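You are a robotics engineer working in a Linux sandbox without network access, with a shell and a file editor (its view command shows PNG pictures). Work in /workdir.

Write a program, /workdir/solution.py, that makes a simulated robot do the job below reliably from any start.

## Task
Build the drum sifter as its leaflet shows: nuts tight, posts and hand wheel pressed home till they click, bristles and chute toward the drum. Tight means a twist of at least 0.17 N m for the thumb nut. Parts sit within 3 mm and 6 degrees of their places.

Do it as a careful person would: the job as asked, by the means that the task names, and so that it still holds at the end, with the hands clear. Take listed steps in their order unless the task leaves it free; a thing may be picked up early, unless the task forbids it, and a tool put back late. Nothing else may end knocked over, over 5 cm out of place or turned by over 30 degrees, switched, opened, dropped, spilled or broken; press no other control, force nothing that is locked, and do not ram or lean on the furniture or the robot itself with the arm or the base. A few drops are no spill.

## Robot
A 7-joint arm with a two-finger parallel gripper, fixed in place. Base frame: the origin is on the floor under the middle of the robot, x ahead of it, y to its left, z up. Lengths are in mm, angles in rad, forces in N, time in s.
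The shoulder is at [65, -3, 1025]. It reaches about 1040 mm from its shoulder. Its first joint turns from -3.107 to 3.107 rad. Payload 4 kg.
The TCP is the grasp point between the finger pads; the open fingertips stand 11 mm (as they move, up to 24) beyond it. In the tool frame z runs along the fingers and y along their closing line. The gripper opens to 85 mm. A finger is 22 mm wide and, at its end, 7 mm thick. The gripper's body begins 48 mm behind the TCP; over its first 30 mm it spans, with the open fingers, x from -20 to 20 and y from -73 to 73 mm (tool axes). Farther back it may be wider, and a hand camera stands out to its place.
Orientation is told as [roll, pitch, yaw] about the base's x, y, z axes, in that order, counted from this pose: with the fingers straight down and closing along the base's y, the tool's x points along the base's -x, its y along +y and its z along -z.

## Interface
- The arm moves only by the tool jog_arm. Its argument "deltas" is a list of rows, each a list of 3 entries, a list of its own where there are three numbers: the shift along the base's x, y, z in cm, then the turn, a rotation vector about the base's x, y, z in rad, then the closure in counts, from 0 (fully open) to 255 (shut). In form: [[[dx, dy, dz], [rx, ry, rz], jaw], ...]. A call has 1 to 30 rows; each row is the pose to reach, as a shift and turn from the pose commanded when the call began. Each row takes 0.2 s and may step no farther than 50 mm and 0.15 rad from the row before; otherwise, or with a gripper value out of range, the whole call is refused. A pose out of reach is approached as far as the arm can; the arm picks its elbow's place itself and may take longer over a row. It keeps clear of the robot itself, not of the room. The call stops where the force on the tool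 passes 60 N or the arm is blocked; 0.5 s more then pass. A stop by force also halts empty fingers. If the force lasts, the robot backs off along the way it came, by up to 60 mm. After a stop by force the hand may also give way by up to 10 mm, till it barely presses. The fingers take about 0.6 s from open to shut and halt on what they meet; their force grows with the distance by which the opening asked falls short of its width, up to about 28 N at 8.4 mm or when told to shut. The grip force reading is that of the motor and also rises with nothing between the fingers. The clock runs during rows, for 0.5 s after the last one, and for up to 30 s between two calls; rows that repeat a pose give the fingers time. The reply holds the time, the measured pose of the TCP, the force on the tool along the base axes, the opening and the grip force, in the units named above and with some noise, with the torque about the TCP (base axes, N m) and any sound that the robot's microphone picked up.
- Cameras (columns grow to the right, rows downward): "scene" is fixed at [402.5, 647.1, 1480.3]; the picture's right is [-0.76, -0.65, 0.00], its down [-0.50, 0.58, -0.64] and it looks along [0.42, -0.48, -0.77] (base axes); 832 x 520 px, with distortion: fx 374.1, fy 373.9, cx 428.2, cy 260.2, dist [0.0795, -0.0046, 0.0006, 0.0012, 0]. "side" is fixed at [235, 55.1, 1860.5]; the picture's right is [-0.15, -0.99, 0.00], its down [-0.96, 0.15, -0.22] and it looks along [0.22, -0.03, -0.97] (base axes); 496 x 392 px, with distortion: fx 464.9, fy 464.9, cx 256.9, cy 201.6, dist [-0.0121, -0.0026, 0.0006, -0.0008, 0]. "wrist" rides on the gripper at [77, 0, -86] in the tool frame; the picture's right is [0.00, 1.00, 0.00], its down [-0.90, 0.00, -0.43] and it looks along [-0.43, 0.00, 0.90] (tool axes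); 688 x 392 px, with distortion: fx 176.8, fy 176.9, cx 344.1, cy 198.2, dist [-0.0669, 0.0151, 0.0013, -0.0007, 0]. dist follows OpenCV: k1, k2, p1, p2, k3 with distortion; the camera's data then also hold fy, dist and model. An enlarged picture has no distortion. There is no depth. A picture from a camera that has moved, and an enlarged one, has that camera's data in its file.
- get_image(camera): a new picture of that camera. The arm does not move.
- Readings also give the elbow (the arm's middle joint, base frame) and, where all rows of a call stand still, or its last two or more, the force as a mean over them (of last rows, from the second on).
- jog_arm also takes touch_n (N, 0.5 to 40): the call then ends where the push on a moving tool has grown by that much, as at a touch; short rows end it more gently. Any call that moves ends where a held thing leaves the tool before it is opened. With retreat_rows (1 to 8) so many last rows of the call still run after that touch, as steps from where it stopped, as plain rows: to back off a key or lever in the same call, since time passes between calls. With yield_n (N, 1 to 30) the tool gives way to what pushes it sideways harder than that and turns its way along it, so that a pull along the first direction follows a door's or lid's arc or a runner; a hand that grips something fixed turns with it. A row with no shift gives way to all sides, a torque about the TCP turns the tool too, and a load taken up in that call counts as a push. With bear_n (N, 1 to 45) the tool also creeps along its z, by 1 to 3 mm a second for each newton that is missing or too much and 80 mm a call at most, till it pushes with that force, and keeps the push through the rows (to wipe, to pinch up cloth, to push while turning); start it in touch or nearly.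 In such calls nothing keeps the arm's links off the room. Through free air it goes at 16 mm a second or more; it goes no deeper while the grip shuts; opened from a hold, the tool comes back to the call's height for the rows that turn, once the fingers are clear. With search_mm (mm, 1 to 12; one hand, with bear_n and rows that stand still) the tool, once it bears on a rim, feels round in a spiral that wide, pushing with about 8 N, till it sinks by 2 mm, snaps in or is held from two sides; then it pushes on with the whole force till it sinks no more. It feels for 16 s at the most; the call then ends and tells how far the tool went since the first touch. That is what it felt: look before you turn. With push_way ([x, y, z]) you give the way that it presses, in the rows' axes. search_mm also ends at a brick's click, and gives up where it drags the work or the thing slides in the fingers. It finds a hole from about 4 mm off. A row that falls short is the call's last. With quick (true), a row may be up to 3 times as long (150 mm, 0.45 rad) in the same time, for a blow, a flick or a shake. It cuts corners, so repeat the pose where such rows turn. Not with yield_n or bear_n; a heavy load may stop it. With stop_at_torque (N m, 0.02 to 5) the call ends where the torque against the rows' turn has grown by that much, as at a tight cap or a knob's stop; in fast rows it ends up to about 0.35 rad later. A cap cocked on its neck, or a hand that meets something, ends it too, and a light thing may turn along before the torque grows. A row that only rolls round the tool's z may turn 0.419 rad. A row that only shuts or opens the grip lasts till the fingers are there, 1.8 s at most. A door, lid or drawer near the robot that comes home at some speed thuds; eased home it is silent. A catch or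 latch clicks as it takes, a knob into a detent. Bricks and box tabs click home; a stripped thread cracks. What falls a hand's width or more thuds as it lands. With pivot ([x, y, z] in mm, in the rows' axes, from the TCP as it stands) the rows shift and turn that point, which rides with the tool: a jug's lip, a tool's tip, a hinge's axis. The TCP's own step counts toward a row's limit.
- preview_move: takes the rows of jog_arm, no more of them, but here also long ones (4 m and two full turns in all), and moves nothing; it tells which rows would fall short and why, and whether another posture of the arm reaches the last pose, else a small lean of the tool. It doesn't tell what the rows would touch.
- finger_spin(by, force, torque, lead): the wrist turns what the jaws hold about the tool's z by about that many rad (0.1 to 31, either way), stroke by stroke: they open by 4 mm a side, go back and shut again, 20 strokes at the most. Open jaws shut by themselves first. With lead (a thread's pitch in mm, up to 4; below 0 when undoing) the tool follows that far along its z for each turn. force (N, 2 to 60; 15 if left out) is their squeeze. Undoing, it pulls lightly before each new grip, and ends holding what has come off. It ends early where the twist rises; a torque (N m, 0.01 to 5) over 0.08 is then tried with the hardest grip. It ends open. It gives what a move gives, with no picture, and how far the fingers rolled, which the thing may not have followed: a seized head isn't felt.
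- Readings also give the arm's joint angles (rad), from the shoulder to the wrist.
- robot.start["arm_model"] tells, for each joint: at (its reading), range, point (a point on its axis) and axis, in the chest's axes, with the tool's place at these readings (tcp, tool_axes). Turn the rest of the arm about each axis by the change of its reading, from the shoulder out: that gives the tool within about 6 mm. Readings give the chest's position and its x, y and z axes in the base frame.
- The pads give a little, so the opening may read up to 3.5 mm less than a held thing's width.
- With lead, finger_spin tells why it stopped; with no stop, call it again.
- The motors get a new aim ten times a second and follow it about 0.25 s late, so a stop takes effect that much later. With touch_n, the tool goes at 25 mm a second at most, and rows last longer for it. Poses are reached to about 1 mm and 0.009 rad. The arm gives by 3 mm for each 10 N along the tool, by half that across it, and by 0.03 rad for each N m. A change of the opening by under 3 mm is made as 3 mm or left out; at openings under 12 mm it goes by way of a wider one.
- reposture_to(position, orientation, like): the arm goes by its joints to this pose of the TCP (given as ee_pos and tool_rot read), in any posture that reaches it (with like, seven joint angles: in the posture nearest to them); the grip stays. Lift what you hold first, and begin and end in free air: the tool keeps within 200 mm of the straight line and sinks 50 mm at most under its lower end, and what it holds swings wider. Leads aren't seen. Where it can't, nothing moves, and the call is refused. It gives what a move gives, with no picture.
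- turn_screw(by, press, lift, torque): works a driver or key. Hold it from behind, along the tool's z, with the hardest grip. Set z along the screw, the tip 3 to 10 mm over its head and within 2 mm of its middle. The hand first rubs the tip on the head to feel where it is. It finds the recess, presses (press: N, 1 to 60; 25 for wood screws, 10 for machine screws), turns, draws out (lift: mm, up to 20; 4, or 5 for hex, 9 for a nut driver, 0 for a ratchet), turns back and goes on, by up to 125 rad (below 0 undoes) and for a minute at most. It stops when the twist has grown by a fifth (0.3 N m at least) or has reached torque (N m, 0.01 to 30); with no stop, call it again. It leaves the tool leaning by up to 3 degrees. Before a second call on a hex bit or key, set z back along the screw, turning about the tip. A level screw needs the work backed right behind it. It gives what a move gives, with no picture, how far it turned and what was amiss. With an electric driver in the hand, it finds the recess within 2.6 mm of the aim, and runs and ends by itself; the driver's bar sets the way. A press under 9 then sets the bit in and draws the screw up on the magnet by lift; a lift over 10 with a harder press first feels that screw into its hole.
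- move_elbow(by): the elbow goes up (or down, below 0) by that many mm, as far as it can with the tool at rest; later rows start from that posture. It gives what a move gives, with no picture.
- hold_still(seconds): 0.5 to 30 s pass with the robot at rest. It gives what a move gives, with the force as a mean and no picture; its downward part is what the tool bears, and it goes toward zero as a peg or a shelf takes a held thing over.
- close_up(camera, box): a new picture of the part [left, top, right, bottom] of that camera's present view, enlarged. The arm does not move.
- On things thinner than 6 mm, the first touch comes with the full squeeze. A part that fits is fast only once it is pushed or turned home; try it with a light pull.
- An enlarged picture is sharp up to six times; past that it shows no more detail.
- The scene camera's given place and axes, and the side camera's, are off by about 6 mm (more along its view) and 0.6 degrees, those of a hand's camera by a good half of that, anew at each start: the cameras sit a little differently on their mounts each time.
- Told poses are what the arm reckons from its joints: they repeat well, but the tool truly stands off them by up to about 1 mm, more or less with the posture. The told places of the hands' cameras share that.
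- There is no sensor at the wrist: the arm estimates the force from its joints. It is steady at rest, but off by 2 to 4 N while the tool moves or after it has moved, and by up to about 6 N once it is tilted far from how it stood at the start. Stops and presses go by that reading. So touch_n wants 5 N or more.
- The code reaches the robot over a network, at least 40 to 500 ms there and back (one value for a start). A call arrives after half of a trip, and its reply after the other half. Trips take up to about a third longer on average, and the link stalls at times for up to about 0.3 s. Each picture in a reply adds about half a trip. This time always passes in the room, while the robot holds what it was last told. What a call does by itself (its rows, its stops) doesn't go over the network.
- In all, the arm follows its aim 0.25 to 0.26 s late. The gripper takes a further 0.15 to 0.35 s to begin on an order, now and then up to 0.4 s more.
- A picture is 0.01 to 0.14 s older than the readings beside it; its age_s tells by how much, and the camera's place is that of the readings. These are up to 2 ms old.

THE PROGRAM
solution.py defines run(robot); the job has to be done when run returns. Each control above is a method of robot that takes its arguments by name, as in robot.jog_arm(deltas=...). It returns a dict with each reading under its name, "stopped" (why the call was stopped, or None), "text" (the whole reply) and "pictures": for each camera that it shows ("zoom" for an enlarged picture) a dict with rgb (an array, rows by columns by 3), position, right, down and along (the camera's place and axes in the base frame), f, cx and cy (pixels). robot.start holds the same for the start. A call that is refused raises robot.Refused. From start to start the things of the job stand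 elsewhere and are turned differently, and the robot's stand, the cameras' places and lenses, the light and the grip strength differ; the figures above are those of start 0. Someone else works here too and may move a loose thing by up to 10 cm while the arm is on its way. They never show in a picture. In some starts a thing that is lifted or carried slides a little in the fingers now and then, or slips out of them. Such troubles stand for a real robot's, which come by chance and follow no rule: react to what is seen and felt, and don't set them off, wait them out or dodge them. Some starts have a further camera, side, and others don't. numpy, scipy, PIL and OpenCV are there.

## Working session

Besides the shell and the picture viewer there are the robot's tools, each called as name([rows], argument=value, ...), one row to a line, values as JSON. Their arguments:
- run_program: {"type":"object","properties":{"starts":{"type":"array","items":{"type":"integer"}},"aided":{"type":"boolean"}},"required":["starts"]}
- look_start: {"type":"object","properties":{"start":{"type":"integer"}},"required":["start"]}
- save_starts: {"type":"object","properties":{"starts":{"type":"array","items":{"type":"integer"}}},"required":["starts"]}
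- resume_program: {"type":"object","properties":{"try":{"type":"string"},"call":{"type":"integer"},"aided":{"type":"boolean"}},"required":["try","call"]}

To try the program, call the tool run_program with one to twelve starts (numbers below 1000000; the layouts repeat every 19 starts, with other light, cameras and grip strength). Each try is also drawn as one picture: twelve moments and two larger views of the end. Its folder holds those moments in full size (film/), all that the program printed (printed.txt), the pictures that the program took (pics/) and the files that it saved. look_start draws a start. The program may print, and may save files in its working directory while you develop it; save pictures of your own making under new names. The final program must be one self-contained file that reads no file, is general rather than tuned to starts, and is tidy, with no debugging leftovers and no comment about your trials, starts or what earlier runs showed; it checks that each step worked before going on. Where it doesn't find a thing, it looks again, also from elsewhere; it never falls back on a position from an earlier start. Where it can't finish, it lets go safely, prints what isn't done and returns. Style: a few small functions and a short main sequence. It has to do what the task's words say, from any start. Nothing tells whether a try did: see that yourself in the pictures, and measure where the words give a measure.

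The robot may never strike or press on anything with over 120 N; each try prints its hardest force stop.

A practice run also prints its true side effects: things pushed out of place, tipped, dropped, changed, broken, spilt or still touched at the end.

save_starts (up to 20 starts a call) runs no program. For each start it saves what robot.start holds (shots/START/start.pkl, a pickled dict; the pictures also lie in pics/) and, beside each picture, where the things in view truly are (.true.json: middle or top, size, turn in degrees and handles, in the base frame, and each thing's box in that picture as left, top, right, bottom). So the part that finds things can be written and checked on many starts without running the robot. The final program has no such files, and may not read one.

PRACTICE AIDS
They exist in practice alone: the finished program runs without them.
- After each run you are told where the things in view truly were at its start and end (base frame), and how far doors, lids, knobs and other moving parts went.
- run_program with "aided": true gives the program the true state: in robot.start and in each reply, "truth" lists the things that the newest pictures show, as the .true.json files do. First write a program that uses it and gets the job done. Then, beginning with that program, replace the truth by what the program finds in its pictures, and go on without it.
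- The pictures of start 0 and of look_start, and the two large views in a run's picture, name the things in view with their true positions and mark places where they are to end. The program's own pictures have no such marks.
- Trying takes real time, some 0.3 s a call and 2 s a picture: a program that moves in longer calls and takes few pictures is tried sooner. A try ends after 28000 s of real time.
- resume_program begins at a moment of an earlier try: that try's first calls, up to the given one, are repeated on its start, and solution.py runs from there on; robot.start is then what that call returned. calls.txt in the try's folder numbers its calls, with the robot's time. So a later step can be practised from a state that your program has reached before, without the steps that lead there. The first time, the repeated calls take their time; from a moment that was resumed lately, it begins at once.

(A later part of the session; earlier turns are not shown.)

```bash
cd /workdir && cat src/30_view.py src/40_find.py
```

```text
# ---------------------------------------------------------------- pictures

COLOURS = {  # by redness, yellowness and lightness, each counted from the table's wood
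    'teal': lambda r, y, v: (r < -0.28) & (abs(y + 0.1) < 0.22),
    'blue': lambda r, y, v: (r < -0.1) & (y < -0.4),
    'pink': lambda r, y, v: (abs(r - 0.28) < 0.28) & (y < -0.13) & (r - y > 0.28),
    'red': lambda r, y, v: (r > 0.42) & (y < 0.3),
    'brown': lambda r, y, v: (abs(r - 0.45 * y - 0.18) < 0.11) & (abs(y - 0.2) < 0.35),
    'yellow': lambda r, y, v: (r > -0.17) & (y - r > 0.3) & (y + 0.25 * v > 0.2),
    'white': lambda r, y, v: (abs(r + 0.2) < 0.16) & (abs(y + 0.23) < 0.14) & (v > 0),
    'black': lambda r, y, v: (abs(r + 0.13) < 0.15) & (abs(y + 0.2) < 0.16) & (v < 0.1),
    'grey': lambda r, y, v: (abs(r + 0.17) < 0.15) & (abs(y + 0.22) < 0.16) & (v > -0.9),
    'wood': lambda r, y, v: (abs(r - 0.4 * y) < 0.07) & (abs(y - 0.11) < 0.2)}


def hues(rgb):
    return np.log(rgb.astype('f4') + 8) @ np.array([[1, -1, 0], [0, 1, -1], [1 / 3] * 3], 'f4').T


def wood_of(pictures):
    """The commonest light hue."""
    samples = np.concatenate([hues(picture['rgb'][::6, ::6]).reshape(-1, 3) for picture in pictures])
    wood = np.median(samples[samples[:, 2] > np.median(samples[:, 2])], 0)
    for _ in range(3):
        wood = np.median(samples[norm((samples - wood) * [1, 1, 0.2], axis=1) < 0.1], 0)
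    return wood


def blurred(image, blur):
    return cv2.GaussianBlur(image.astype('f4'), (0, 0), blur)


def sample(image, uv):
    return cv2.remap(image, uv.astype('f4'), None, cv2.INTER_LINEAR)


def camera_pose(picture):
    axes = np.array([picture['right'], picture['down'], picture['along']]).T
    return nudge([*picture['position'], *Rotation.from_matrix(axes).as_rotvec()])


class View:
    """An enlarged picture of the wrist camera; mount is the error of that camera's told place."""

    def __init__(self, picture, mount, wood, hand=np.zeros((0, 4, 3))):
        self.f, self.middle = float(picture['f']), np.array([picture['cx'], picture['cy']], 'f4')
        self.told = camera_pose(picture)
        self.camera, self.maps = self.told @ mount, {}
        self.screens, self.fingers = apply(inv(self.camera), hand), len(hand)
        self.rgb, self.hue = picture['rgb'], hues(blurred(picture['rgb'], 0.8)) - wood
        self.log = blurred(np.log(self.rgb + 20.0), 0.6)

    def mask(self, colour):
        return COLOURS[colour](*self.hue.transpose(2, 0, 1))

    @cached_property
    def ridges(self):
        """The thinned edges: their strength times the cosine and sine of twice their direction."""
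        dx, dy = (cv2.Sobel(self.log, -1, *order, scale=0.25) for order in ((1, 0), (0, 1)))
        thin = cv2.Canny((dx * 1000).astype('i2'), (dy * 1000).astype('i2'), 40, 60, L2gradient=True) > 0
        tensor = np.dstack([(dx * dx - dy * dy).sum(2), 2 * (dx * dy).sum(2)])
        return tensor * (thin / (norm(tensor, axis=2) + 0.12 ** 2))[..., None].astype('f4')

    def spots(self, shape):
        """The shape's colour, counting less amid a patch that is too large for the shape."""
        mask = self.mask(shape.colour).astype('f4')
        return mask * np.clip(1.6 - 1.6 * cv2.blur(mask, (int(shape.patch * self.f / 170),) * 2), 0.03, 1)

    def clues(self, shape, blur):
        """Blurred maps of the edges, one of the shape's colour and one that is full all over, in thousandths."""
        if (shape, blur) not in self.maps:
            edges, tint = blurred(self.ridges, blur) * blur * 2.5, blurred(self.spots(shape), blur)
            edges /= np.maximum(norm(edges, axis=2, keepdims=True), 1)
            self.maps[shape, blur] = (1000 * np.dstack([edges, tint, np.ones_like(tint)])).astype('i2')
        return self.maps[shape, blur]

    def pixels(self, points):
        return points[..., :2] * (self.f / np.maximum(points[..., 2:], 1)) + self.middle

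    def shows(self, points, radius=0):
        """Whether points, given in the camera's axes, lie within a radius of what the picture shows."""
        half = np.array(self.rgb.shape[1::-1]) / 2
        beyond = (abs(self.pixels(points) - half) - half + 3).max(-1)
        return (beyond * points[..., 2] < radius * self.f) & (points[..., 2] > 20)

    def screen(self, shape, T):
        """Takes note of a thing that may hide others."""
        self.screens = np.concatenate([self.screens, apply(inv(self.camera) @ T, shape.walls)])

    def erase(self, shape, T):
        """Takes a known thing's colours out, so that it isn't taken for another."""
        quads = apply(inv(self.camera) @ T, shape.quads)
        for quad in self.pixels(quads[(quads[..., 2] > 20).all(1) & self.shows(quads, 100).any(1)]).round().astype('i4'):
            cv2.polylines(cv2.fillConvexPoly(self.hue, quad, (0, 0, 0)), [quad], True, (0, 0, 0), 4)

    def bares(self, shape, poses):
        """At which of the poses the middle of the shape is in the picture, and behind nothing but the hand."""
        points = apply(inv(self.camera), middles(shape, poses))
        bare = self.shows(points, shape.radius * 0.7)
        bare[bare] = ~hidden(points[bare], self.screens[self.fingers:])
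        return bare

    def steps(self, uv, normal, reach):
        """Offsets and weights of the steps in colour along short lines across expected edges."""
        along = np.arange(-reach - 2, reach + 3.0)
        grid = (uv[:, None, None] + along[:, None, None] * normal[:, None, None]
                + np.array([[-1.2], [0], [1.2]]) * (normal[:, ::-1] * [1, -1])[:, None, None])
        lines = cv2.remap(self.log, grid.astype('f4').reshape(len(uv), -1, 2), None, cv2.INTER_LINEAR,
                          borderMode=cv2.BORDER_REPLICATE).reshape(len(uv), len(along), 3, 3).mean(2)
        slope = norm(lines[:, 2:] - lines[:, :-2], axis=2)
        a, b, c = slope[:, :-2], slope[:, 1:-1], slope[:, 2:]
        offset = along[2:-2] + np.clip(0.5 * (a - c) / np.minimum(a - 2 * b + c, -1e-6), -0.5, 0.5)
        return offset, np.where((b > a) & (b >= c), b * b / (b * b + 0.12 ** 2), 0)


def hidden(points, quads):
    """Which points lie behind some quad, seen from the origin."""
    normal = unit(areas(quads))
    level = (normal * quads[:, 0]).sum(1)
    quads, normal, level = (a[level < 0].astype('f4') for a in (quads, normal, level))
    points = points.T.astype('f4')
    covered = normal @ points < level[:, None] - 0.8
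    for k in range(4):
        covered &= np.cross(quads[:, k], quads[:, (k + 1) % 4]) @ points <= 0
    return covered.any(0)


def in_sight(shape, view, M, points, facing):
    """Indices of the points that the view shows of the shape at M in its axes, thinned out as they face it less."""
    points = apply(M, points)
    index = np.flatnonzero((facing > np.arange(len(points)) * 0.618 % 1) & view.shows(points))
    return index[~hidden(points[index], np.concatenate([apply(M, shape.quads), view.screens]))]


def outline(shape, view, M):
    """The edge points in sight, their pixels, and the directions across the edges there."""
    rays = unit(inv(M)[:3, 3] - shape.edge)
    a, b = np.einsum('nkj,nj->kn', shape.normals, rays) > 0
    facing = np.where(shape.sharp, a | b, a != b) * 1.2 * norm(np.cross(rays, shape.tangent), axis=1)
    index = in_sight(shape, view, M, shape.edge, facing)
    points = shape.edge[index]
    uv = view.pixels(apply(M, points))
    return points, uv, unit(view.pixels(apply(M, points + 0.1 * shape.tangent[index])) - uv)[:, ::-1] * [1, -1]


def fit(sightings, place, spread, reaches=(6, 3, 2)):
    """The parameters x at which the edges of (shape, view) pairs, put at place(x), match their pictures."""
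    spread = np.array(spread, float) + 1e-6
    x = np.zeros(len(spread))
    for reach in reaches:
        seen = [(k, view, *outline(shape, view, M)) for k, ((shape, view), M) in enumerate(zip(sightings, place(x)))]
        seen = [item for item in seen if len(item[2])]
        if not seen:
            break

        def moved(x):
            M = place(x)
            return np.concatenate([((view.pixels(apply(M[k], points)) - uv) * normal).sum(1)
                                   for k, view, points, uv, normal in seen])
        offset, weight = map(np.concatenate, zip(*[view.steps(uv, n, reach + 1) for _, view, _, uv, n in seen]))
        now = moved(x)
        slopes = np.array([(moved(x + 1e-3 * step) - now) / 1e-3 for step in np.diag(spread)]).T
        for blur in np.geomspace(reach / 2, max(reach / 6, 0.7), 8):
            error = offset - moved(x)[:, None]
            share = weight * np.exp(-0.5 * (error / blur) ** 2)
            share /= (share.sum(1, keepdims=True) + 0.15) * 8 * blur ** 2
            stiffness = (slopes.T * share.sum(1)) @ slopes + np.eye(len(x))
            x = x + spread * np.linalg.solve(stiffness, slopes.T @ (share * error).sum(1) - x / spread)
    return x


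def refine(shape, T, views, spread, frame=None, reaches=(6, 3, 2)):
    """Fits a pose; spread tells how far it may shift and turn in the axes of a frame, by default about its middle."""
    frame = shift(*apply(T, shape.centre)) if frame is None else frame
    eyes, inner = np.reshape([inv(view.camera) @ frame for view in views], (-1, 4, 4)), inv(frame) @ T
    x = fit([(shape, view) for view in views], lambda x: eyes @ (nudge(x) @ inner), spread, reaches)
    return frame @ nudge(x) @ inner


# ---------------------------------------------------------------- finding shapes

RESTS = np.array([turn(), turn(x=pi), turn(x=pi / 2), turn(x=-pi / 2), turn(y=pi / 2), turn(y=-pi / 2)])
FLIPS = product(steps_about('z', 4), RESTS)


def lowest(shape, poses):
    return (poses[..., 2, :3] @ shape.corners.T).min(-1) + poses[..., 2, 3]


def guesses(shape, view, levels):
    """Poses at rest on one of the levels that put a painted point on a pixel of the shape's colour."""
    uv = RANDOM.permutation(np.argwhere(view.spots(shape) ** 2 > RANDOM.random(view.rgb.shape[:2]))[:, ::-1])[:12000]
    n, eye = len(uv), view.camera[:3, 3]
    angles = RANDOM.normal(size=(n, 3)) * [0.3, 0.3, 0] * (RANDOM.random((n, 1)) < 0.2 * shape.tips)
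    T = nudge(np.c_[np.zeros((n, 3)), angles]) @ nudge(np.c_[np.zeros((n, 5)), RANDOM.uniform(-pi, pi, n)])
    T = T @ RESTS[RANDOM.choice(6, n, p=[0.5] + [0.1] * 5) * shape.tips]
    T[:, 2, 3] = RANDOM.choice(levels, n) - lowest(shape, T)
    spots = ((T[:, 2, :3] @ shape.paint_normal.T > shape.least_up) * RANDOM.random((n, len(shape.paint)))).argmax(1)
    points = np.einsum('nij,nj->ni', T[:, :3, :3], shape.paint[spots]) + T[:, :3, 3]
    rays = np.c_[(uv - view.middle) / view.f, np.ones(n)] @ view.camera[:3, :3].T
    points -= eye + rays * ((points[:, 2] - eye[2]) / np.minimum(rays[:, 2], -0.1))[:, None]
    T[:, :2, 3] = -points[:, :2]
    return T[view.bares(shape, T)]


def mean_of(values, shown, chosen):
    return (values * chosen).sum(1) / ((shown * chosen).sum(1) + 2)


def rate(shape, poses, views, blur):
    """How well each of many poses agrees with the pictures: edges along its own, its colour within and not around."""
    if len(poses) > 1500:
        return np.concatenate([rate(shape, half, views, blur) for half in np.array_split(poses, 2)])
    total, weight = np.zeros((2, len(poses)))
    edge, normals, sharp = shape.edge[shape.few], shape.normals[shape.few], shape.sharp[shape.few]
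    points = np.concatenate([edge, edge + shape.tangent[shape.few], edge + 6 * unit(normals.sum(1)), shape.paint])
    points, cuts = np.c_[points, np.ones(len(points))].T.astype('f4'), len(edge) * np.arange(1, 4)
    for view in views:
        near = view.bares(shape, poses)
        if not near.any():
            continue
        M = (inv(view.camera) @ poses[near]).astype('f4')
        eye = -np.einsum('nji,nj->ni', M[:, :3, :3], M[:, :3, 3])
        uv, ahead, around, within = np.split(view.pixels((M[:, :3] @ points).transpose(0, 2, 1)), cuts, 1)
        (cos2, sin2, _, shown), around, within = (
            sample(view.clues(shape, blur), pixels).transpose(2, 0, 1) * np.float32(0.001) for pixels in (uv, around, within))
        a, b, facing = (eye @ n.T > (n * p).sum(1) for n, p in
                        [(normals[:, 0], edge), (normals[:, 1], edge), (shape.paint_normal, shape.paint)])
        dx, dy = (ahead - uv).transpose(2, 0, 1)
        match = np.maximum((cos2 * (dy * dy - dx * dx) - 2 * sin2 * dx * dy) / (dx * dx + dy * dy + 1e-6), -0.2)
        colour = (mean_of(*within[2:], facing & (poses[near, 2, :3] @ shape.paint_normal.T > shape.least_up))
                  - 0.8 * mean_of(*around[2:], (a != b) & shape.painted[shape.few]))
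        total[near] += shown.mean(1) * colour.clip(0) * (mean_of(match, shown, np.where(sharp, a | b, a != b)) + blur / 20)
        weight[near] += shown.mean(1)
    return total / (weight + 1.5)


def distinct(shape, poses, scores, count):
    """The best poses, no two of which look alike."""
    R = poses[:, :3, :3]
    spread = R @ np.cov(shape.edge.T) @ R.transpose(0, 2, 1) / shape.radius
    marks = np.c_[middles(shape, poses), place_of(poses, shape.paint.mean(0)), spread.reshape(-1, 9)]
    order, kept = np.argsort(-scores), []
    while len(order) and len(kept) < count:
        kept.append(order[0])
        order = order[norm(marks[order] - marks[order[0]], axis=1) > shape.radius / 6 + 1]
    return poses[kept]


def climb(shape, poses, views, levels, freedom, frame=np.eye(4)):
    """Shakes the poses, ever less, and keeps what rates better; freedom tells how often along and about a frame's axes."""
    for size in np.geomspace(1, 0.1, 14) * (3 + shape.radius / 6):
        steps = RANDOM.normal(size=(len(poses), 24, 6)) * size * np.repeat([1, 1.5 / shape.radius], 3)
        steps *= RANDOM.random(steps.shape) < freedom
        steps[:, 0] = 0
        motions, centres = about(shift(*-place_of(frame)) @ frame, nudge(steps)), middles(shape, poses)[:, None]
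        motions[..., :3, 3] += centres - (motions[..., :3, :3] @ centres[..., None])[..., 0]
        trials = motions @ poses[:, None]
        low = lowest(shape, trials)
        trials[..., 2, 3] += np.clip(low, min(levels) - 3, max(levels) + 5) - low
        scores = rate(shape, trials.reshape(-1, 4, 4), views, 3 if size > 2.5 else 1.5).reshape(len(poses), -1)
        poses = trials[np.arange(len(poses)), scores.argmax(1)]
    return poses, scores.max(1)


def support(shape, T, views, trust=0.2):
    """From 0 to 1: how far the pictures bear out the edges and, where it isn't taken on trust, the colour."""
    scores, weights = [], []
    for view in views:
        M = inv(view.camera) @ T
        points, uv, normal = outline(shape, view, M)
        facing = 1.5 * (unit(inv(M)[:3, 3] - shape.paint) * shape.paint_normal).sum(1)
        paint = shape.paint[in_sight(shape, view, M, shape.paint, facing * (shape.paint_normal @ T[2, :3] > shape.least_up))]
        if len(points) > 5:
            tint = sample(view.clues(shape, 1.5), view.pixels(apply(M, paint))[None])[..., 2].mean() if len(paint) else 0
            offset, weight = view.steps(uv, normal, 3)
            match = (weight * np.exp(-0.5 * (offset / (0.5 + 0.4 * view.f / norm(middles(shape, M)))) ** 2)).max(1)
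            scores.append(match.mean() * min(trust + tint / 1000, 1))
            weights.append(len(points) / shape.sharp.sum())
    return np.dot(scores, weights) / (sum(weights) + 0.1)


def settle(shape, T, views):
    """The fitted pose and its support; the shape is taken to rest on a face unless the pictures say otherwise."""
    views = [view for view in views if view.shows(middles(shape, inv(view.camera) @ T), shape.radius / 2)]
    free = refine(shape, T, views, [4, 4, 4] + [4 / shape.radius * shape.tips] * 2 + [4 / shape.radius])
    axes = np.concatenate([free[:3, :3].T, -free[:3, :3].T])
    level = about(shift(*middles(shape, free)), swing(axes[axes[:, 2].argmax()], UP)) @ free
    level = refine(shape, level, views, [2, 2, 2, 0, 0, 2 / shape.radius], reaches=(4, 2))
    found = (level, support(shape, level, views)), (free, support(shape, free, views) * (0.98 - 2.5 / shape.radius))
    return max(found, key=lambda f: f[1])


def find(shape, views, levels, odds):
    """The best pose by support and odds, and its score."""
    batches = (guesses(shape, view, levels) for view in views)
    poses = RANDOM.permutation(np.concatenate([batch[odds(batch) > 0] for batch in batches]))[:15000]
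    if not len(poses):
        return None, 0
    freedom = [0.6, 0.6, 0.3, 0.3 * shape.tips, 0.3 * shape.tips, 0.6]
    poses, scores = climb(shape, distinct(shape, poses, rate(shape, poses, views, 3), 40), views, levels, freedom)
    flips = about(shift(*shape.paint.mean(0)), FLIPS if shape.tips else FLIPS[::6])
    poses = product(distinct(shape, poses, scores * odds(poses), 6), flips)
    poses, scores = climb(shape, distinct(shape, poses, rate(shape, poses, views, 3), 24), views, levels, freedom)

    def best_of(starts):
        found = [settle(shape, T, views) for T in starts]
        return max(((T, score * odds(T[None])[0]) for T, score in found), key=lambda f: f[1])
    best = best_of(distinct(shape, poses, scores * odds(poses), 5))
    turned_over = best_of([best[0] @ about(shift(*shape.heart), turn(x=pi))]) if shape.tips else best
    for view in views:
        view.maps.clear()
    return max(best, turned_over, key=lambda f: f[1])


def sharpness(shape, T, view):
    """How much better the edges match than they would a little to either side, as they might in any busy picture."""
    points, uv, normal = outline(shape, view, inv(view.camera) @ T)
    if not len(points):
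        return 0
    offset, weight = view.steps(uv, normal, 10)
    match = [(weight * np.exp(-0.5 * ((offset - k) / 1.2) ** 2)).max(1).sum() for k in (0, -8, -4, 4, 8)]
    return (match[0] - 0.7 * np.mean(match[1:])) / (len(points) + 20)


def find_held(shape, T, view, pads, skew):
    """The pose and match of a thing that was at T between the pads; it may have slid, swung, or stayed askew."""
    freedom, play = np.array([0.7, 0, 0.7, 0, 0.7, 0]), 3 if shape is POST else 1
    steps = RANDOM.normal(size=(4000, 6)) * [16, 0, 10, 0, 0.3, 0] * (RANDOM.random((4000, 6)) < freedom)
    poses = about(pads, nudge(steps)) @ T
    poses, scores = climb(shape, distinct(shape, poses, rate(shape, poses, [view], 6), 16), [view], (0, 9999), freedom, pads)
    slides = [shift(x, 0, z) for x in (-7, -3.5, 0, 3.5, 7) for z in range(0, 22, 3)] + [turn(*-0.8 * skew)]
    swings = product([turn(y=a) for a in np.linspace(-0.6, 0.6, 120) * play], [shift(z=z) for z in range(0, 40, 8)])
    swings = about(pads, swings) @ T
    starts = [*about(pads, np.array(slides)) @ T, *distinct(shape, poses, scores, 4),
              *distinct(shape, swings, rate(shape, swings, [view], 3), 6)]
    poses = [refine(shape, T, [view], [1.5, 0.7, 1, 0.01, 0.015, 0.01], pads, (8, 4, 2))] + [
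        refine(shape, pose, [view], [3, 0.7, 3, 0.02, 0.05, 0.02], pads, (9, 5, 2)) for pose in starts]
    slips = about(inv(pads), poses @ inv(T))
    doubts = (norm(place_of(slips), axis=1) / 60) ** 2 + (norm(rotvec(slips), axis=1) / play) ** 2
    found = [(pose, sharpness(shape, pose, view) * odds) for pose, odds in zip(poses, np.r_[1, 0.91 / (1 + doubts[1:])])]
    log_hold(shape, T, view, pads, found)  # dev
    return max(found, key=lambda f: f[1])


def calibrate(base, views, known):
    """The error of the camera's told place, and the base's pose, that suit the views and the known (shape, view, pose)."""
    eyes, fixed = inv([view.told for view in views]), [inv(view.told) @ T for _, view, T in known]

    def place(x):
        return inv(nudge(x[:6])) @ np.array([*eyes @ base @ nudge([*x[6:9], 0, 0, x[9]]), *fixed])
    x = fit([(BASE, view) for view in views] + [sighting[:2] for sighting in known], place,
            [3] * 3 + [0.006] * 3 + [8] * 3 + [0.02], (20, 14, 9, 6, 3, 2))
    return nudge(x[:6]), base @ nudge([*x[6:9], 0, 0, x[9]])
```

```bash
cd /workdir && cat src/50_arm.py src/60_bench.py
```

```text
# ---------------------------------------------------------------- the arm and its hand

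DOWN = turn(y=pi)
SHOULDER, UPPER_ARM, FOREARM, WRIST, REACH = np.array([60, 0, 1025]), 420.8, 314.4, 309.5, 729
OPEN = 85.3
BAN = 1000  # the cost of what can't be done


def fingertip(width):
    """How far the fingertips stand beyond the TCP."""
    return np.sqrt(57.15 ** 2 - (width / 2 - 4.9) ** 2) - 32.6


def hand_boxes(width):
    """Fingers, links, body and camera in the tool's axes, each by its lower and upper bounds in x, y and z."""
    h, t = width / 2, fingertip(width)
    finger = [(-11, 11, h, h + 7.5, t - 38, t), (-8, 8, h + 7.5, h + 13, t - 38, t - 6),
              (-14, 14, h + 2, h + 32, t - 58, t - 41), (-17.5, 17.5, 12, max(63 + h / 5, h + 32), -92, t - 55)]
    return np.array(finger + [(x0, x1, -y1, -y0, z0, z1) for x0, x1, y0, y1, z0, z1 in finger] + [
        (-20, 20, -42, 42, -103, -49), (-40, 40, -40, 40, -220, -103), (-56, -36, -12, 12, -122, -84),
        (63, 100, -13, 13, -116, -84), (36, 70, -13, 13, -128, -103), (33, 78, -46, 46, -166, -146)])


@lru_cache(None)
def hand(width):
    """The hand's walls, and points all over them."""
    lofts = [block(*box) for box in hand_boxes(width)]
    walls = np.concatenate([quads_of(loft).reshape(-1, 4, 3) for loft in lofts])
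    tips = scatter(lofts[:2] + lofts[4:6], 300)[0]
    cloud = np.concatenate([np.unique(walls.reshape(-1, 3), axis=0), tips, scatter(lofts, 900)[0]])
    taper = width / 2 + 34 + 0.8 * (fingertip(width) - 50 - cloud[:, 2]).clip(0)  # the links slope toward the fingers
    cloud[:, 1] = cloud[:, 1].clip(-taper, taper)
    return Hand(walls, cloud)


Hand = namedtuple('Hand', 'walls cloud')
PADS = Shape('black', [apply(side @ shift(0, OPEN / 2, fingertip(OPEN)), block(-11, 11, 0, 7, -37.5, 0))
                       for side in steps_about('z', 2)])


def posture(poses):
    """For tool poses: the arm's heading, the forearm's pitch, the three wrist joints and the elbow's bend."""
    x, y, z = (place_of(poses, (0, 0, -WRIST)) - SHOULDER).T
    bend = np.arccos(np.clip((x * x + y * y + z * z - UPPER_ARM ** 2 - FOREARM ** 2) / (2 * UPPER_ARM * FOREARM), -1, 1))
    pitch = np.arctan2(np.hypot(x, y), z) + np.arctan2(UPPER_ARM * np.sin(bend), FOREARM + UPPER_ARM * np.cos(bend))
    forearm = np.c_[np.arctan2(y, x), pitch]
    M = Rotation.from_euler('ZY', forearm).inv().as_matrix() @ poses[:, :3, :3]
    return np.c_[forearm, np.arctan2(M[:, 1, 2], M[:, 0, 2]), np.arccos(M[:, 2, 2].clip(-1, 1)),
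                 np.arctan2(-M[:, 2, 1], M[:, 2, 0]), bend]


def strain(poses):
    """A cost that rises toward the joints' limits and the robot's mast, and is prohibitive beyond them."""
    joints = np.delete(posture(poses), 1, 1)
    excess = np.maximum([-1.5, -1.2, 0.55, -1.7, 0.55] - joints, joints - [1.5, 1.2, 1.75, 1.7, 2.25]) / [0.2, 0.7, 0.25, 0.9, 0.3]
    beyond = (joints < [-2.2, -2.6, 0.15, -2.95, 0.26]) | (joints > [2.2, 2.6, 2, 2.95, 2.52])
    return (2 * excess.clip(0) ** 2 + BAN * beyond).sum(1) + 200 * (abs(joints[:, 3]) - 2.6).clip(0)


def within_reach(poses):
    """The same poses, drawn in toward the shoulder where the arm is too short for them."""
    poses = np.array(poses)
    arm = place_of(poses, (0, 0, -WRIST)) - SHOULDER
    excess = norm(arm[:, :2], axis=1) - np.sqrt((REACH ** 2 - arm[:, 2] ** 2).clip(0))
    poses[:, :2, 3] -= unit(arm[:, :2]) * excess.clip(0)[:, None]
    return poses


def line(start, end, step):
    """Poses straight from start to end, so many mm apart at most."""
    way = np.r_[place_of(end) - place_of(start), rotvec(end @ inv(start))]
    count = int(max(norm(way[:3]) / step, norm(way[3:]) / 0.135)) + 1
    return about(shift(*place_of(start)), nudge(np.outer(np.arange(1, count + 1) / count, way))) @ start


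def route(start, end, spin, bows=np.zeros((3, 2))):
    """Poses on an arc about the shoulder, the tool turning as by its joints, of which the last is at spin.

    The bows bend the start, middle and end of the arc, outward and sideways.
    """
    poses = np.array([start, end])
    x, y, z = (place_of(poses) - SHOULDER).T
    joints = posture(poses)[:, :5]
    joints[0, 4] = np.unwrap([-spin, joints[0, 4]])[1]
    joints, bearing, radius, z = (np.linspace(*ends, 400) for ends in (joints, np.arctan2(y, x), np.hypot(x, y), z))
    share = np.linspace(0, 1, 400)[:, None]
    outward, sideways = (share ** [1, 3, 5] * (1 - share) ** [5, 3, 1] * [15, 64, 15] @ bows).T
    radius, bearing = radius + outward, bearing + sideways / radius
    turns = Rotation.from_euler('ZY', joints[:, :2]) * Rotation.from_euler('ZYZ', joints[:, 2:] + [0, 0, pi])
    points = SHOULDER + np.c_[radius * np.cos(bearing), radius * np.sin(bearing), z]
    rows = np.maximum(norm(np.diff(points, axis=0), axis=1) / 26, (turns[1:] * turns[:-1].inv()).magnitude() / 0.12).cumsum()
    return nudge(np.c_[points, turns.as_rotvec()])[[*rows.searchsorted(np.linspace(0, rows[-1], int(rows[-1]) + 2))[:-1], -1]]


class Arm:
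    def __init__(self, robot):
        self.robot, self.closure, self.clicks = robot, 0, 0
        self.note(robot.start)
        self.lens = robot.start['pictures']['wrist']
        self.camera = inv(self.pose) @ camera_pose(self.lens)

    def note(self, reply):
        self.pose = nudge([*reply['ee_pos'], *Rotation.from_euler('xyz', reply['tool_rot']).as_rotvec()]) @ DOWN
        self.width, self.joints, self.stopped = reply['gripper_width'], reply['joint angles'], reply['stopped'] or ''
        self.clicks += bool(re.search('heard.*(snap|click)', reply['text']))
        log_reply(reply)  # dev

    def follow(self, poses, **options):
        """Goes through the poses; false where the arm was stopped or fell short."""
        self.note(self.robot.jog_arm(deltas=[[*self.way_to(T), self.closure] for T in poses[:30]], **options))
        cm, rad = norm(self.way_to(poses[:30][-1]), axis=1)
        return not self.stopped and cm < 1 and rad < 0.06 and (len(poses) <= 30 or self.follow(poses[29:], **options))

    def way_to(self, T):
        return ((place_of(T) - place_of(self.pose)) / 10).tolist(), rotvec(T @ inv(self.pose)).tolist()

    def raise_elbow(self):
        if abs(self.joints[2]) > 0.4:
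            self.note(self.robot.move_elbow(by=200))

    def straighten(self):
        """Brings the elbow back on top; where the arm is twisted too far for that, by way of a pose high up."""
        self.raise_elbow()
        if max(abs(self.joints[2]), abs(self.joints[4]) / 2) > 1.3:
            self.slide(shift(z=1120 - self.pose[2, 3]) @ self.pose, 45)
            rest = shift(*SHOULDER) @ turn(z=posture(self.pose[None])[0, 0].clip(-0.8, 0.8)) @ shift(420, 0, 95) @ turn(z=pi)
            heading, pitch, _, tilt, _, bend = posture(rest[None] @ DOWN)[0]
            with suppress(self.robot.Refused):
                self.note(self.robot.reposture_to(position=place_of(rest).tolist(), orientation=rotvec(rest).tolist(),
                                                  like=[heading, pitch - bend, 0, bend, 0, tilt, 0]))

    def slide(self, target, step=20, **options):
        return self.follow(line(self.pose, within_reach([target])[0], step), **options)

    def grip(self, width):
        self.closure = int(np.clip(255 * (1 - width / OPEN), 0, 255))
        self.follow([self.pose])

    def feel(self, way, force, spiral):
        """Presses on and feels round for the hole."""
        self.follow([self.pose] * 3, bear_n=force, search_mm=spiral, push_way=list(map(float, way)))

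    def picture(self, point, radius):
        """An enlarged picture of what lies within a radius of a point."""
        x, y, z = apply(inv(self.pose @ self.camera), point)
        lens, size = self.lens, np.array(self.lens['rgb'].shape[1::-1])
        half = size / 2 * np.clip(radius / max(z, 1) * lens['f'] / (size[1] / 2), 0.2, 0.6)
        middle = np.clip(np.array([x, y]) / max(z, 1) * lens['f'] + [lens['cx'], lens['cy']], half, size - half)
        box = np.r_[middle - half, middle + half].astype(int).tolist()
        return self.robot.close_up(camera='wrist', box=box)['pictures']['zoom']


# ---------------------------------------------------------------- what is on the table

class Relief:
    """The heights of things as seen from above, in cells of 1 mm, and the same with ever wider margins."""
    CORNER, SIZE = np.array([-300, -800]), (1800, 1500)

    def __init__(self, things, floor, clutter):
        quads = np.concatenate([apply(T, shape.quads) for shape, T in things])
        quads = quads[np.argsort(quads[..., 2].max(1))]
        self.heights, self.clutter = np.full(self.SIZE, floor, 'f4'), clutter
        for quad in quads:
            cv2.fillConvexPoly(self.heights, (quad[:, :2] - self.CORNER + 0.5).astype('i4'), max(quad[:, 2].max(), floor))

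    @cached_property
    def wide(self):
        """Thin clutter is only shadows, but low wooden holders may stand anywhere unseen."""
        solid = cv2.morphologyEx(self.clutter, cv2.MORPH_OPEN, np.ones((25, 25)))
        return cv2.dilate(np.maximum(self.heights, solid.clip(solid.min() + 22)), np.ones((31, 31)))

    @cached_property
    def margins(self):
        return [cv2.dilate(self.heights, cv2.getStructuringElement(cv2.MORPH_ELLIPSE, (n, n))) for n in (1, 3, 7, 13)]

    def depths(self, poses, points, maps):
        """For each map and pose: how far the deepest of the points lies under the heights."""
        if len(poses) > 500:
            return np.hstack([self.depths(half, points, maps) for half in np.array_split(poses, 2)])
        points = (poses[:, :3].astype('f4') @ np.c_[points, np.ones(len(points))].T.astype('f4')).transpose(0, 2, 1)
        cells = np.clip(points[..., :2] - self.CORNER + 0.5, 0, np.array(self.SIZE[::-1]) - 1).astype('i4')
        index = cells[..., 1] * self.SIZE[1] + cells[..., 0]
        return np.array([(heights.take(index) - points[..., 2]).max(1) for heights in maps])

    def crowding(self, poses, points):
        """A cost for coming near things, and a ban on running into them."""
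        *depths, clutter = self.depths(poses, points, self.margins + [self.clutter])
        nearness = np.clip((np.array(depths) + [[0.5], [1.5], [2.5], [4]]) / 1.5, 0, 1)
        return BAN * (depths[0] > 2) + [40, 15, 6, 2] @ nearness + clutter.clip(0, 120) / 4


def carve(views, table):
    """Heights of unknown things: of places where no view looks through to plain wood."""
    rows, columns = np.mgrid[2:Relief.SIZE[0]:4, 2:Relief.SIZE[1]:4]
    ground = np.dstack([columns + Relief.CORNER[0], rows + Relief.CORNER[1], np.full(rows.shape, table)])
    levels = np.arange(6, 70, 4)
    votes = np.zeros((len(levels), *rows.shape), 'f4')
    for view in views:
        busy = cv2.dilate((~view.mask('wood') | (norm(view.ridges, axis=2) > 0.3)).astype('f4'), np.ones((5, 5)))
        ballot = np.where(view.hue.any(2), 4 * busy - 3, 0).astype('f4')
        points, up = apply(inv(view.camera), ground).astype('f4'), view.camera[2, :3].astype('f4')
        for vote, level in zip(votes, levels):
            vote += sample(ballot, view.pixels(points + float(level) * up))
    heights = ((votes > 1.5) * levels[:, None, None]).max(0).astype('f4')
    return cv2.resize(heights, Relief.SIZE[::-1], interpolation=cv2.INTER_NEAREST)


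class Thing:
    def __init__(self, shape):
        self.shape, self.pose, self.doubts, self.mounted = shape, None, [], False

    @property
    def middle(self):
        return middles(self.shape, self.pose)


WALL = Shape('white', [block(-900, 900, 350, 400, 0, 700)])
GAZES = product(steps_about('z', 16), [turn(x=a) @ turn(y=b) @ DOWN for a in (-0.5, 0, 0.5) for b in np.arange(-2, 3) / 4])


class Bench:
    """Knows where things are, looks for them, and takes the arm between them."""

    def __init__(self, arm):
        self.arm, self.mount, self.table, self.wood = arm, np.eye(4), None, None
        self.base, self.leaflet, self.cradle, self.parts = Thing(BASE), Thing(LEAFLET), Thing(CRADLE), []
        self.clutter = np.full(Relief.SIZE, 170, 'f4')
        self.spot = None  # a clear place on the table: where the first part lay
        self.held, self.hold, self.move = None, None, None  # the part in the hand, its pose there and how it was taken

    @property
    def span(self):
        return self.move.grip.width if self.move else OPEN

    def things(self, *but):
        things = [self.base, self.leaflet, self.cradle, *self.parts]
        return [thing for thing in things if thing.pose is not None and thing not in but]

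    def on_table(self, pose):
        return shift(*place_of(pose)[:2], self.table) @ turn(z=np.arctan2(pose[1, 0], pose[0, 0]))

    def note_cradle(self, part):
        """The drum's wooden cradle is hard to see, so it is taken to stand under the drum."""
        if part.shape is DRUM and part.pose is not None:
            self.cradle.pose = self.on_table(part.pose)

    def relief(self, *but, tray=0):
        things = [(thing.shape, thing.pose) for thing in self.things(*but, self.held)]
        return Relief(things + [(WALL, self.base.pose)], self.table + tray, self.clutter + np.float32(self.table))

    def awkward(self, poses):
        """Strain, and a ban on taking the wrist near the wall and its rail."""
        return strain(poses) + BAN * (place_of(inv(self.base.pose) @ poses, (0, 0, -WRIST))[:, 1] > 175)

    def bulk(self):
        """Points on the hand and on what it holds, in the tool's axes."""
        load = [apply(self.hold, self.held.shape.cloud[::4])] if self.held else []
        return np.concatenate([hand(round(self.arm.width)).cloud, *load])

    def lift(self, path, relief):
        """The path raised clear of all things; with a load, no higher than that takes."""
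        heights, rows, ends = path[:, 2, 3], np.arange(len(path)), [0, -1]
        wide, narrow = relief.depths(path, self.bulk(), [relief.wide, relief.margins[-1]]) + (28 if self.held else 18)
        needed = heights + wide
        needed[ends] = (heights + narrow.clip(0))[ends]
        ramps = needed - 28 * (abs(rows[:, None] - rows) - 1).clip(0)
        path[:, 2, 3] = np.maximum(heights.min() if self.held else heights, ramps.max(1))
        return within_reach(path)

    def risk(self, path):
        """Grows with length and strain, and where a load is high, near the table's edge, or over or behind the base."""
        costs = 40 + 10 * self.awkward(path)
        if self.held:
            shape, poses = self.held.shape, inv(self.base.pose) @ path @ self.hold
            x, y, _ = middles(shape, poses).T
            costs += lowest(shape, poses) ** 2 / 100 + 3 * (2 * shape.radius - 240 - y).clip(0) + 5 * (y - 120).clip(0)
            costs += 10 * np.minimum(210 - abs(x), 120 + y).clip(0, 50)
        return costs.sum()

    def best_path(self, target):
        """The path of the least risk among ever closer tries."""
        relief, bows = self.relief(), np.zeros((3, 2))

        def bowed(bows):
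            return self.lift(route(self.arm.pose, target, self.arm.joints[6], bows), relief)
        for size in np.geomspace(150, 25, 12) if self.held or self.risk(bowed(bows)) > 10 * BAN else []:
            bows = min([bows, *RANDOM.normal(bows, size, (24, 3, 2))], key=lambda bows: self.risk(bowed(bows)))
        return bowed(bows)

    def travel(self, target):
        """Goes over or round everything to the target, coming down on it from above; false where the arm was held up."""
        arm = self.arm
        arm.straighten()
        path = self.best_path(target)
        log_path(self, path)  # dev
        stops = [arm.pose, path[0], *path, path[-1], *within_reach([target, target])]
        return arm.follow(np.concatenate([line(a, b, 48) for a, b in zip(stops, stops[1:])]))

    def view(self, picture, subject, *fingers):
        """A view in which all known things but the subject hide what is behind them."""
        view = View(picture, self.mount, self.wood, *fingers)
        for thing in self.things(subject):
            if not (thing.mounted and subject.doubts and subject is self.base):
                view.screen(thing.shape, thing.pose)
            if thing is self.leaflet or thing.shape.colour == subject.shape.colour:
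                view.erase(thing.shape, thing.pose)
        return view

    def glance(self, subject, point, radius):
        if self.held:
            self.held.pose = self.arm.pose @ self.hold
        return self.view(self.arm.picture(point, radius), subject, apply(self.arm.pose, hand(round(self.arm.width)).walls))

    def circle(self, subject, count, distance, radius):
        """Views of a thing from several sides."""
        point, eye, relief = subject.middle, place_of(self.arm.camera), self.relief()
        rays = np.array([[-np.sin(a), 0, np.cos(a)] for a in (-0.1, 0.3)])
        poses = shift(*point) @ product(GAZES, [shift(*-eye - distance * k * ray) for ray in rays for k in (1, 1.3, 1.7)])
        poses = poses[self.awkward(poses) < BAN]
        sights = place_of(poses, eye) - point
        hiders = np.concatenate([apply(thing.pose, thing.shape.walls) for thing in self.things(subject, self.held)])
        blocked = [hidden(point - spot[None], hiders - spot)[0] for spot in point + sights]
        costs = (strain(poses) + 5 * norm(sights, axis=1) / distance + 12 * np.array(blocked) + 2 * poses[:, 2, 2]
                 + 30 * (0.75 - unit(sights)[:, 2]).clip(0) + 100 * (relief.depths(poses, self.bulk(), [relief.wide])[0] > -20))
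        views = []
        for _ in range(count):
            best = np.argmin(costs + 0.5 * abs(posture(poses) - posture(self.arm.pose[None])).sum(1))
            self.travel(poses[best])
            views.append(self.glance(subject, point, radius))
            costs += 10 * np.exp((unit(sights) @ unit(sights[best]) - 1) / 0.12)
        return views

    def sweep(self):
        """Pictures from two arcs high over the table."""
        arcs = [(a, 340, -0.3, pi / 2) for a in range(99, -56, -22)] + [(a, 560, 0, -pi / 2) for a in range(-55, 111, 11)]
        self.arm.slide(shift(z=1065 - self.arm.pose[2, 3]) @ self.arm.pose, 45)
        pictures = []
        for heading, reach, lean, side in arcs:
            pose = shift(*SHOULDER) @ turn(z=np.radians(heading)) @ shift(reach, 0, 40) @ turn(y=lean) @ turn(z=side) @ DOWN
            self.arm.straighten()
            self.arm.follow(route(self.arm.pose, pose, self.arm.joints[6])[1:])
            pictures.append(self.arm.robot.close_up(camera='wrist', box=[172, 14, 516, 210])['pictures']['zoom'])
        return pictures

    def find_base(self, pictures):
        """Finds the base and the leaflet behind it, and learns from the base how the camera sits."""
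        self.wood = wood_of(pictures)
        views = [View(picture, np.eye(4), self.wood) for picture in pictures]
        base, score = find(BASE, views, np.arange(690, 800, 10), lambda poses: poses[:, 2, 2] > 0)
        if score < 0.2:
            return False
        views = [view for view in views if view.bares(BASE, base[None])[0]]
        self.mount, self.base.pose = calibrate(base, views, [])
        self.table, views = self.base.pose[2, 3], views[::3]
        self.leaflet.pose = find(LEAFLET, [self.view(picture, self.leaflet) for picture in pictures], [self.table + 3],
                                 lambda poses: (norm(place_of(poses) - place_of(base), axis=1) < 400)
                                 & (poses[:, :3, 1] @ base[:3, 1] > 0.95))[0]
        log('coarse', self.mount, self.base.pose)  # dev
        close = self.circle(self.base, 6, 230, 150)
        pads = View(self.arm.picture(place_of(self.arm.pose), 60), self.mount, self.wood)
        self.mount, self.base.pose = calibrate(self.base.pose, close + views, [(PADS, pads, self.arm.pose)] * 3)
        self.table = self.base.pose[2, 3]
        log('fine', self.mount, self.base.pose); keep('calib', close + views + [pads])  # dev
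        for view in close:
            view.camera = view.told @ self.mount
        log('support', support(BASE, self.base.pose, close)); pads.camera = pads.told @ self.mount; log_found(Thing(PADS), [(self.arm.pose, support(PADS, self.arm.pose, [pads]))], [pads], 'pads')  # dev
        return support(BASE, self.base.pose, close) > 0.3

    def odds(self, thing, reach):
        """A function that tells for poses how likely the thing lies so: resting, not within others, and not taken for one."""
        shape, rests = thing.shape, self.table + np.array([0, TRAY, PLATE])
        others = [other.middle for other in self.things(thing) if other.shape is shape] + thing.doubts
        alike = KDTree(np.concatenate([[-UP]] + [apply(other.pose, other.shape.cloud) for other in self.things(thing)
                                                 if other.shape.colour == shape.colour]))
        built = self.relief(thing, *[part for part in self.parts if thing is self.base or not part.mounted])

        def odds(poses):
            points, low = middles(shape, poses), lowest(shape, poses)
            near = norm(points - thing.middle, axis=1) < reach if reach else (
                abs(apply(inv(self.base.pose), points)[:, :2]) < [620, 340]).all(1)
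            free = (alike.query(points)[0] > 7) & (built.depths(poses, shape.centre[None], [built.heights])[0] < 12)
            hover = abs(low[:, None] - rests).min(1).clip(0, 6) * (low < rests[-1] + 6)
            apart = np.all([near, free] + [norm(points - other, axis=1) > 16 for other in others], 0)
            return apart / (1 + hover ** 2 / shape.radius / 3)
        return odds

    def seek(self, thing, views, reach=None):
        """Looks for a thing within reach of where it was, or all over the table."""
        shape, odds = thing.shape, self.odds(thing, reach)
        levels = self.table + np.array([0, TRAY] if shape.tips else [0])
        if reach and shape.tips:
            levels = [*levels, self.table + PLATE, *lowest(shape, np.array([thing.pose, self.base.pose @ thing.place]))]
        found = [find(shape, views, levels, odds)]
        if reach:
            pose, score = settle(shape, thing.pose, views)
            found.append((pose, 1.07 * score * odds(pose[None])[0]))
        log_found(thing, found, views, reach)  # dev
        pose, score = max(found, key=lambda f: f[1])
        if reach and score and lowest(shape, pose) < self.table - 1:
            pose = refine(shape, shift(z=self.table - lowest(shape, pose)) @ pose, views, [2, 2, 0, 0, 0, 1 / shape.radius])
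        return pose, score

    def find_parts(self, pictures, parts):
        """Finds the parts one after the other; what is left in the pictures is clutter."""
        views = [View(picture, self.mount, self.wood) for picture in pictures]
        views = [view for view in views if view.mask('wood').mean() > 0.15]
        for thing in self.things(*parts) + parts:
            if thing in parts:
                thing.pose = self.seek(thing, views)[0]
            for view in views if thing.pose is not None else []:
                view.screen(thing.shape, thing.pose)
                view.erase(thing.shape, thing.pose)
        self.clutter = carve(views, self.table)

    def confirm(self, thing):
        """Measures a thing from close by; true once it is seen where it was expected."""
        radius = thing.shape.radius
        for _ in range(3):
            pose, score = self.seek(thing, self.circle(thing, 2, max(190, 1.6 * radius), radius + 35), radius + 40)
            if score < 0.33:
                break
            moved, thing.pose = norm(middles(thing.shape, pose) - thing.middle), pose
            if moved < 25:
                thing.doubts = []
                return True
        return False

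    def locate(self, thing):
        """Measures a thing; where it isn't there, looks round from higher up, then everywhere."""
        for scope in ('close', 'wide') + ('all', 'all') * (thing is not self.base):
            if scope == 'all':
                thing.doubts += [thing.middle] * (thing.pose is not None)
                self.find_parts(self.sweep(), [thing])
            elif scope == 'wide' and thing.pose is not None:
                pose, score = self.seek(thing, self.circle(thing, 3, 330, 220), 260)
                thing.pose = pose if score > 0.25 else thing.pose
            if thing.pose is not None and self.confirm(thing):
                return True
        return False

    def track_base(self, point):
        """Follows the base, and all that is on it; returns its pose as it looks from here, or None if it has left."""
        base, view = self.base, self.glance(self.base, point, 200)
        seen = refine(BASE, base.pose, [view], [2, 2, 0.8, 0.002, 0.002, 0.008], base.pose, (10, 6, 3, 2))
        log_found(base, [(seen, support(BASE, seen, [view], 1))], [view], 'track')  # dev
        if support(BASE, seen, [view], 1) > 0.3:
            self.move_base(seen)
            return seen
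        mostly_hidden = len(outline(BASE, view, inv(view.camera) @ seen)[0]) < 180
        return base.pose if mostly_hidden else None

    def move_base(self, pose):
        self.base.pose = self.on_table(pose)
        for part in self.parts:
            part.pose = self.base.pose @ part.place if part.mounted else part.pose

    def locate_base(self):
        self.base.doubts = [-UP]
        self.locate(self.base)
        self.base.doubts = []
        self.move_base(self.base.pose)
```

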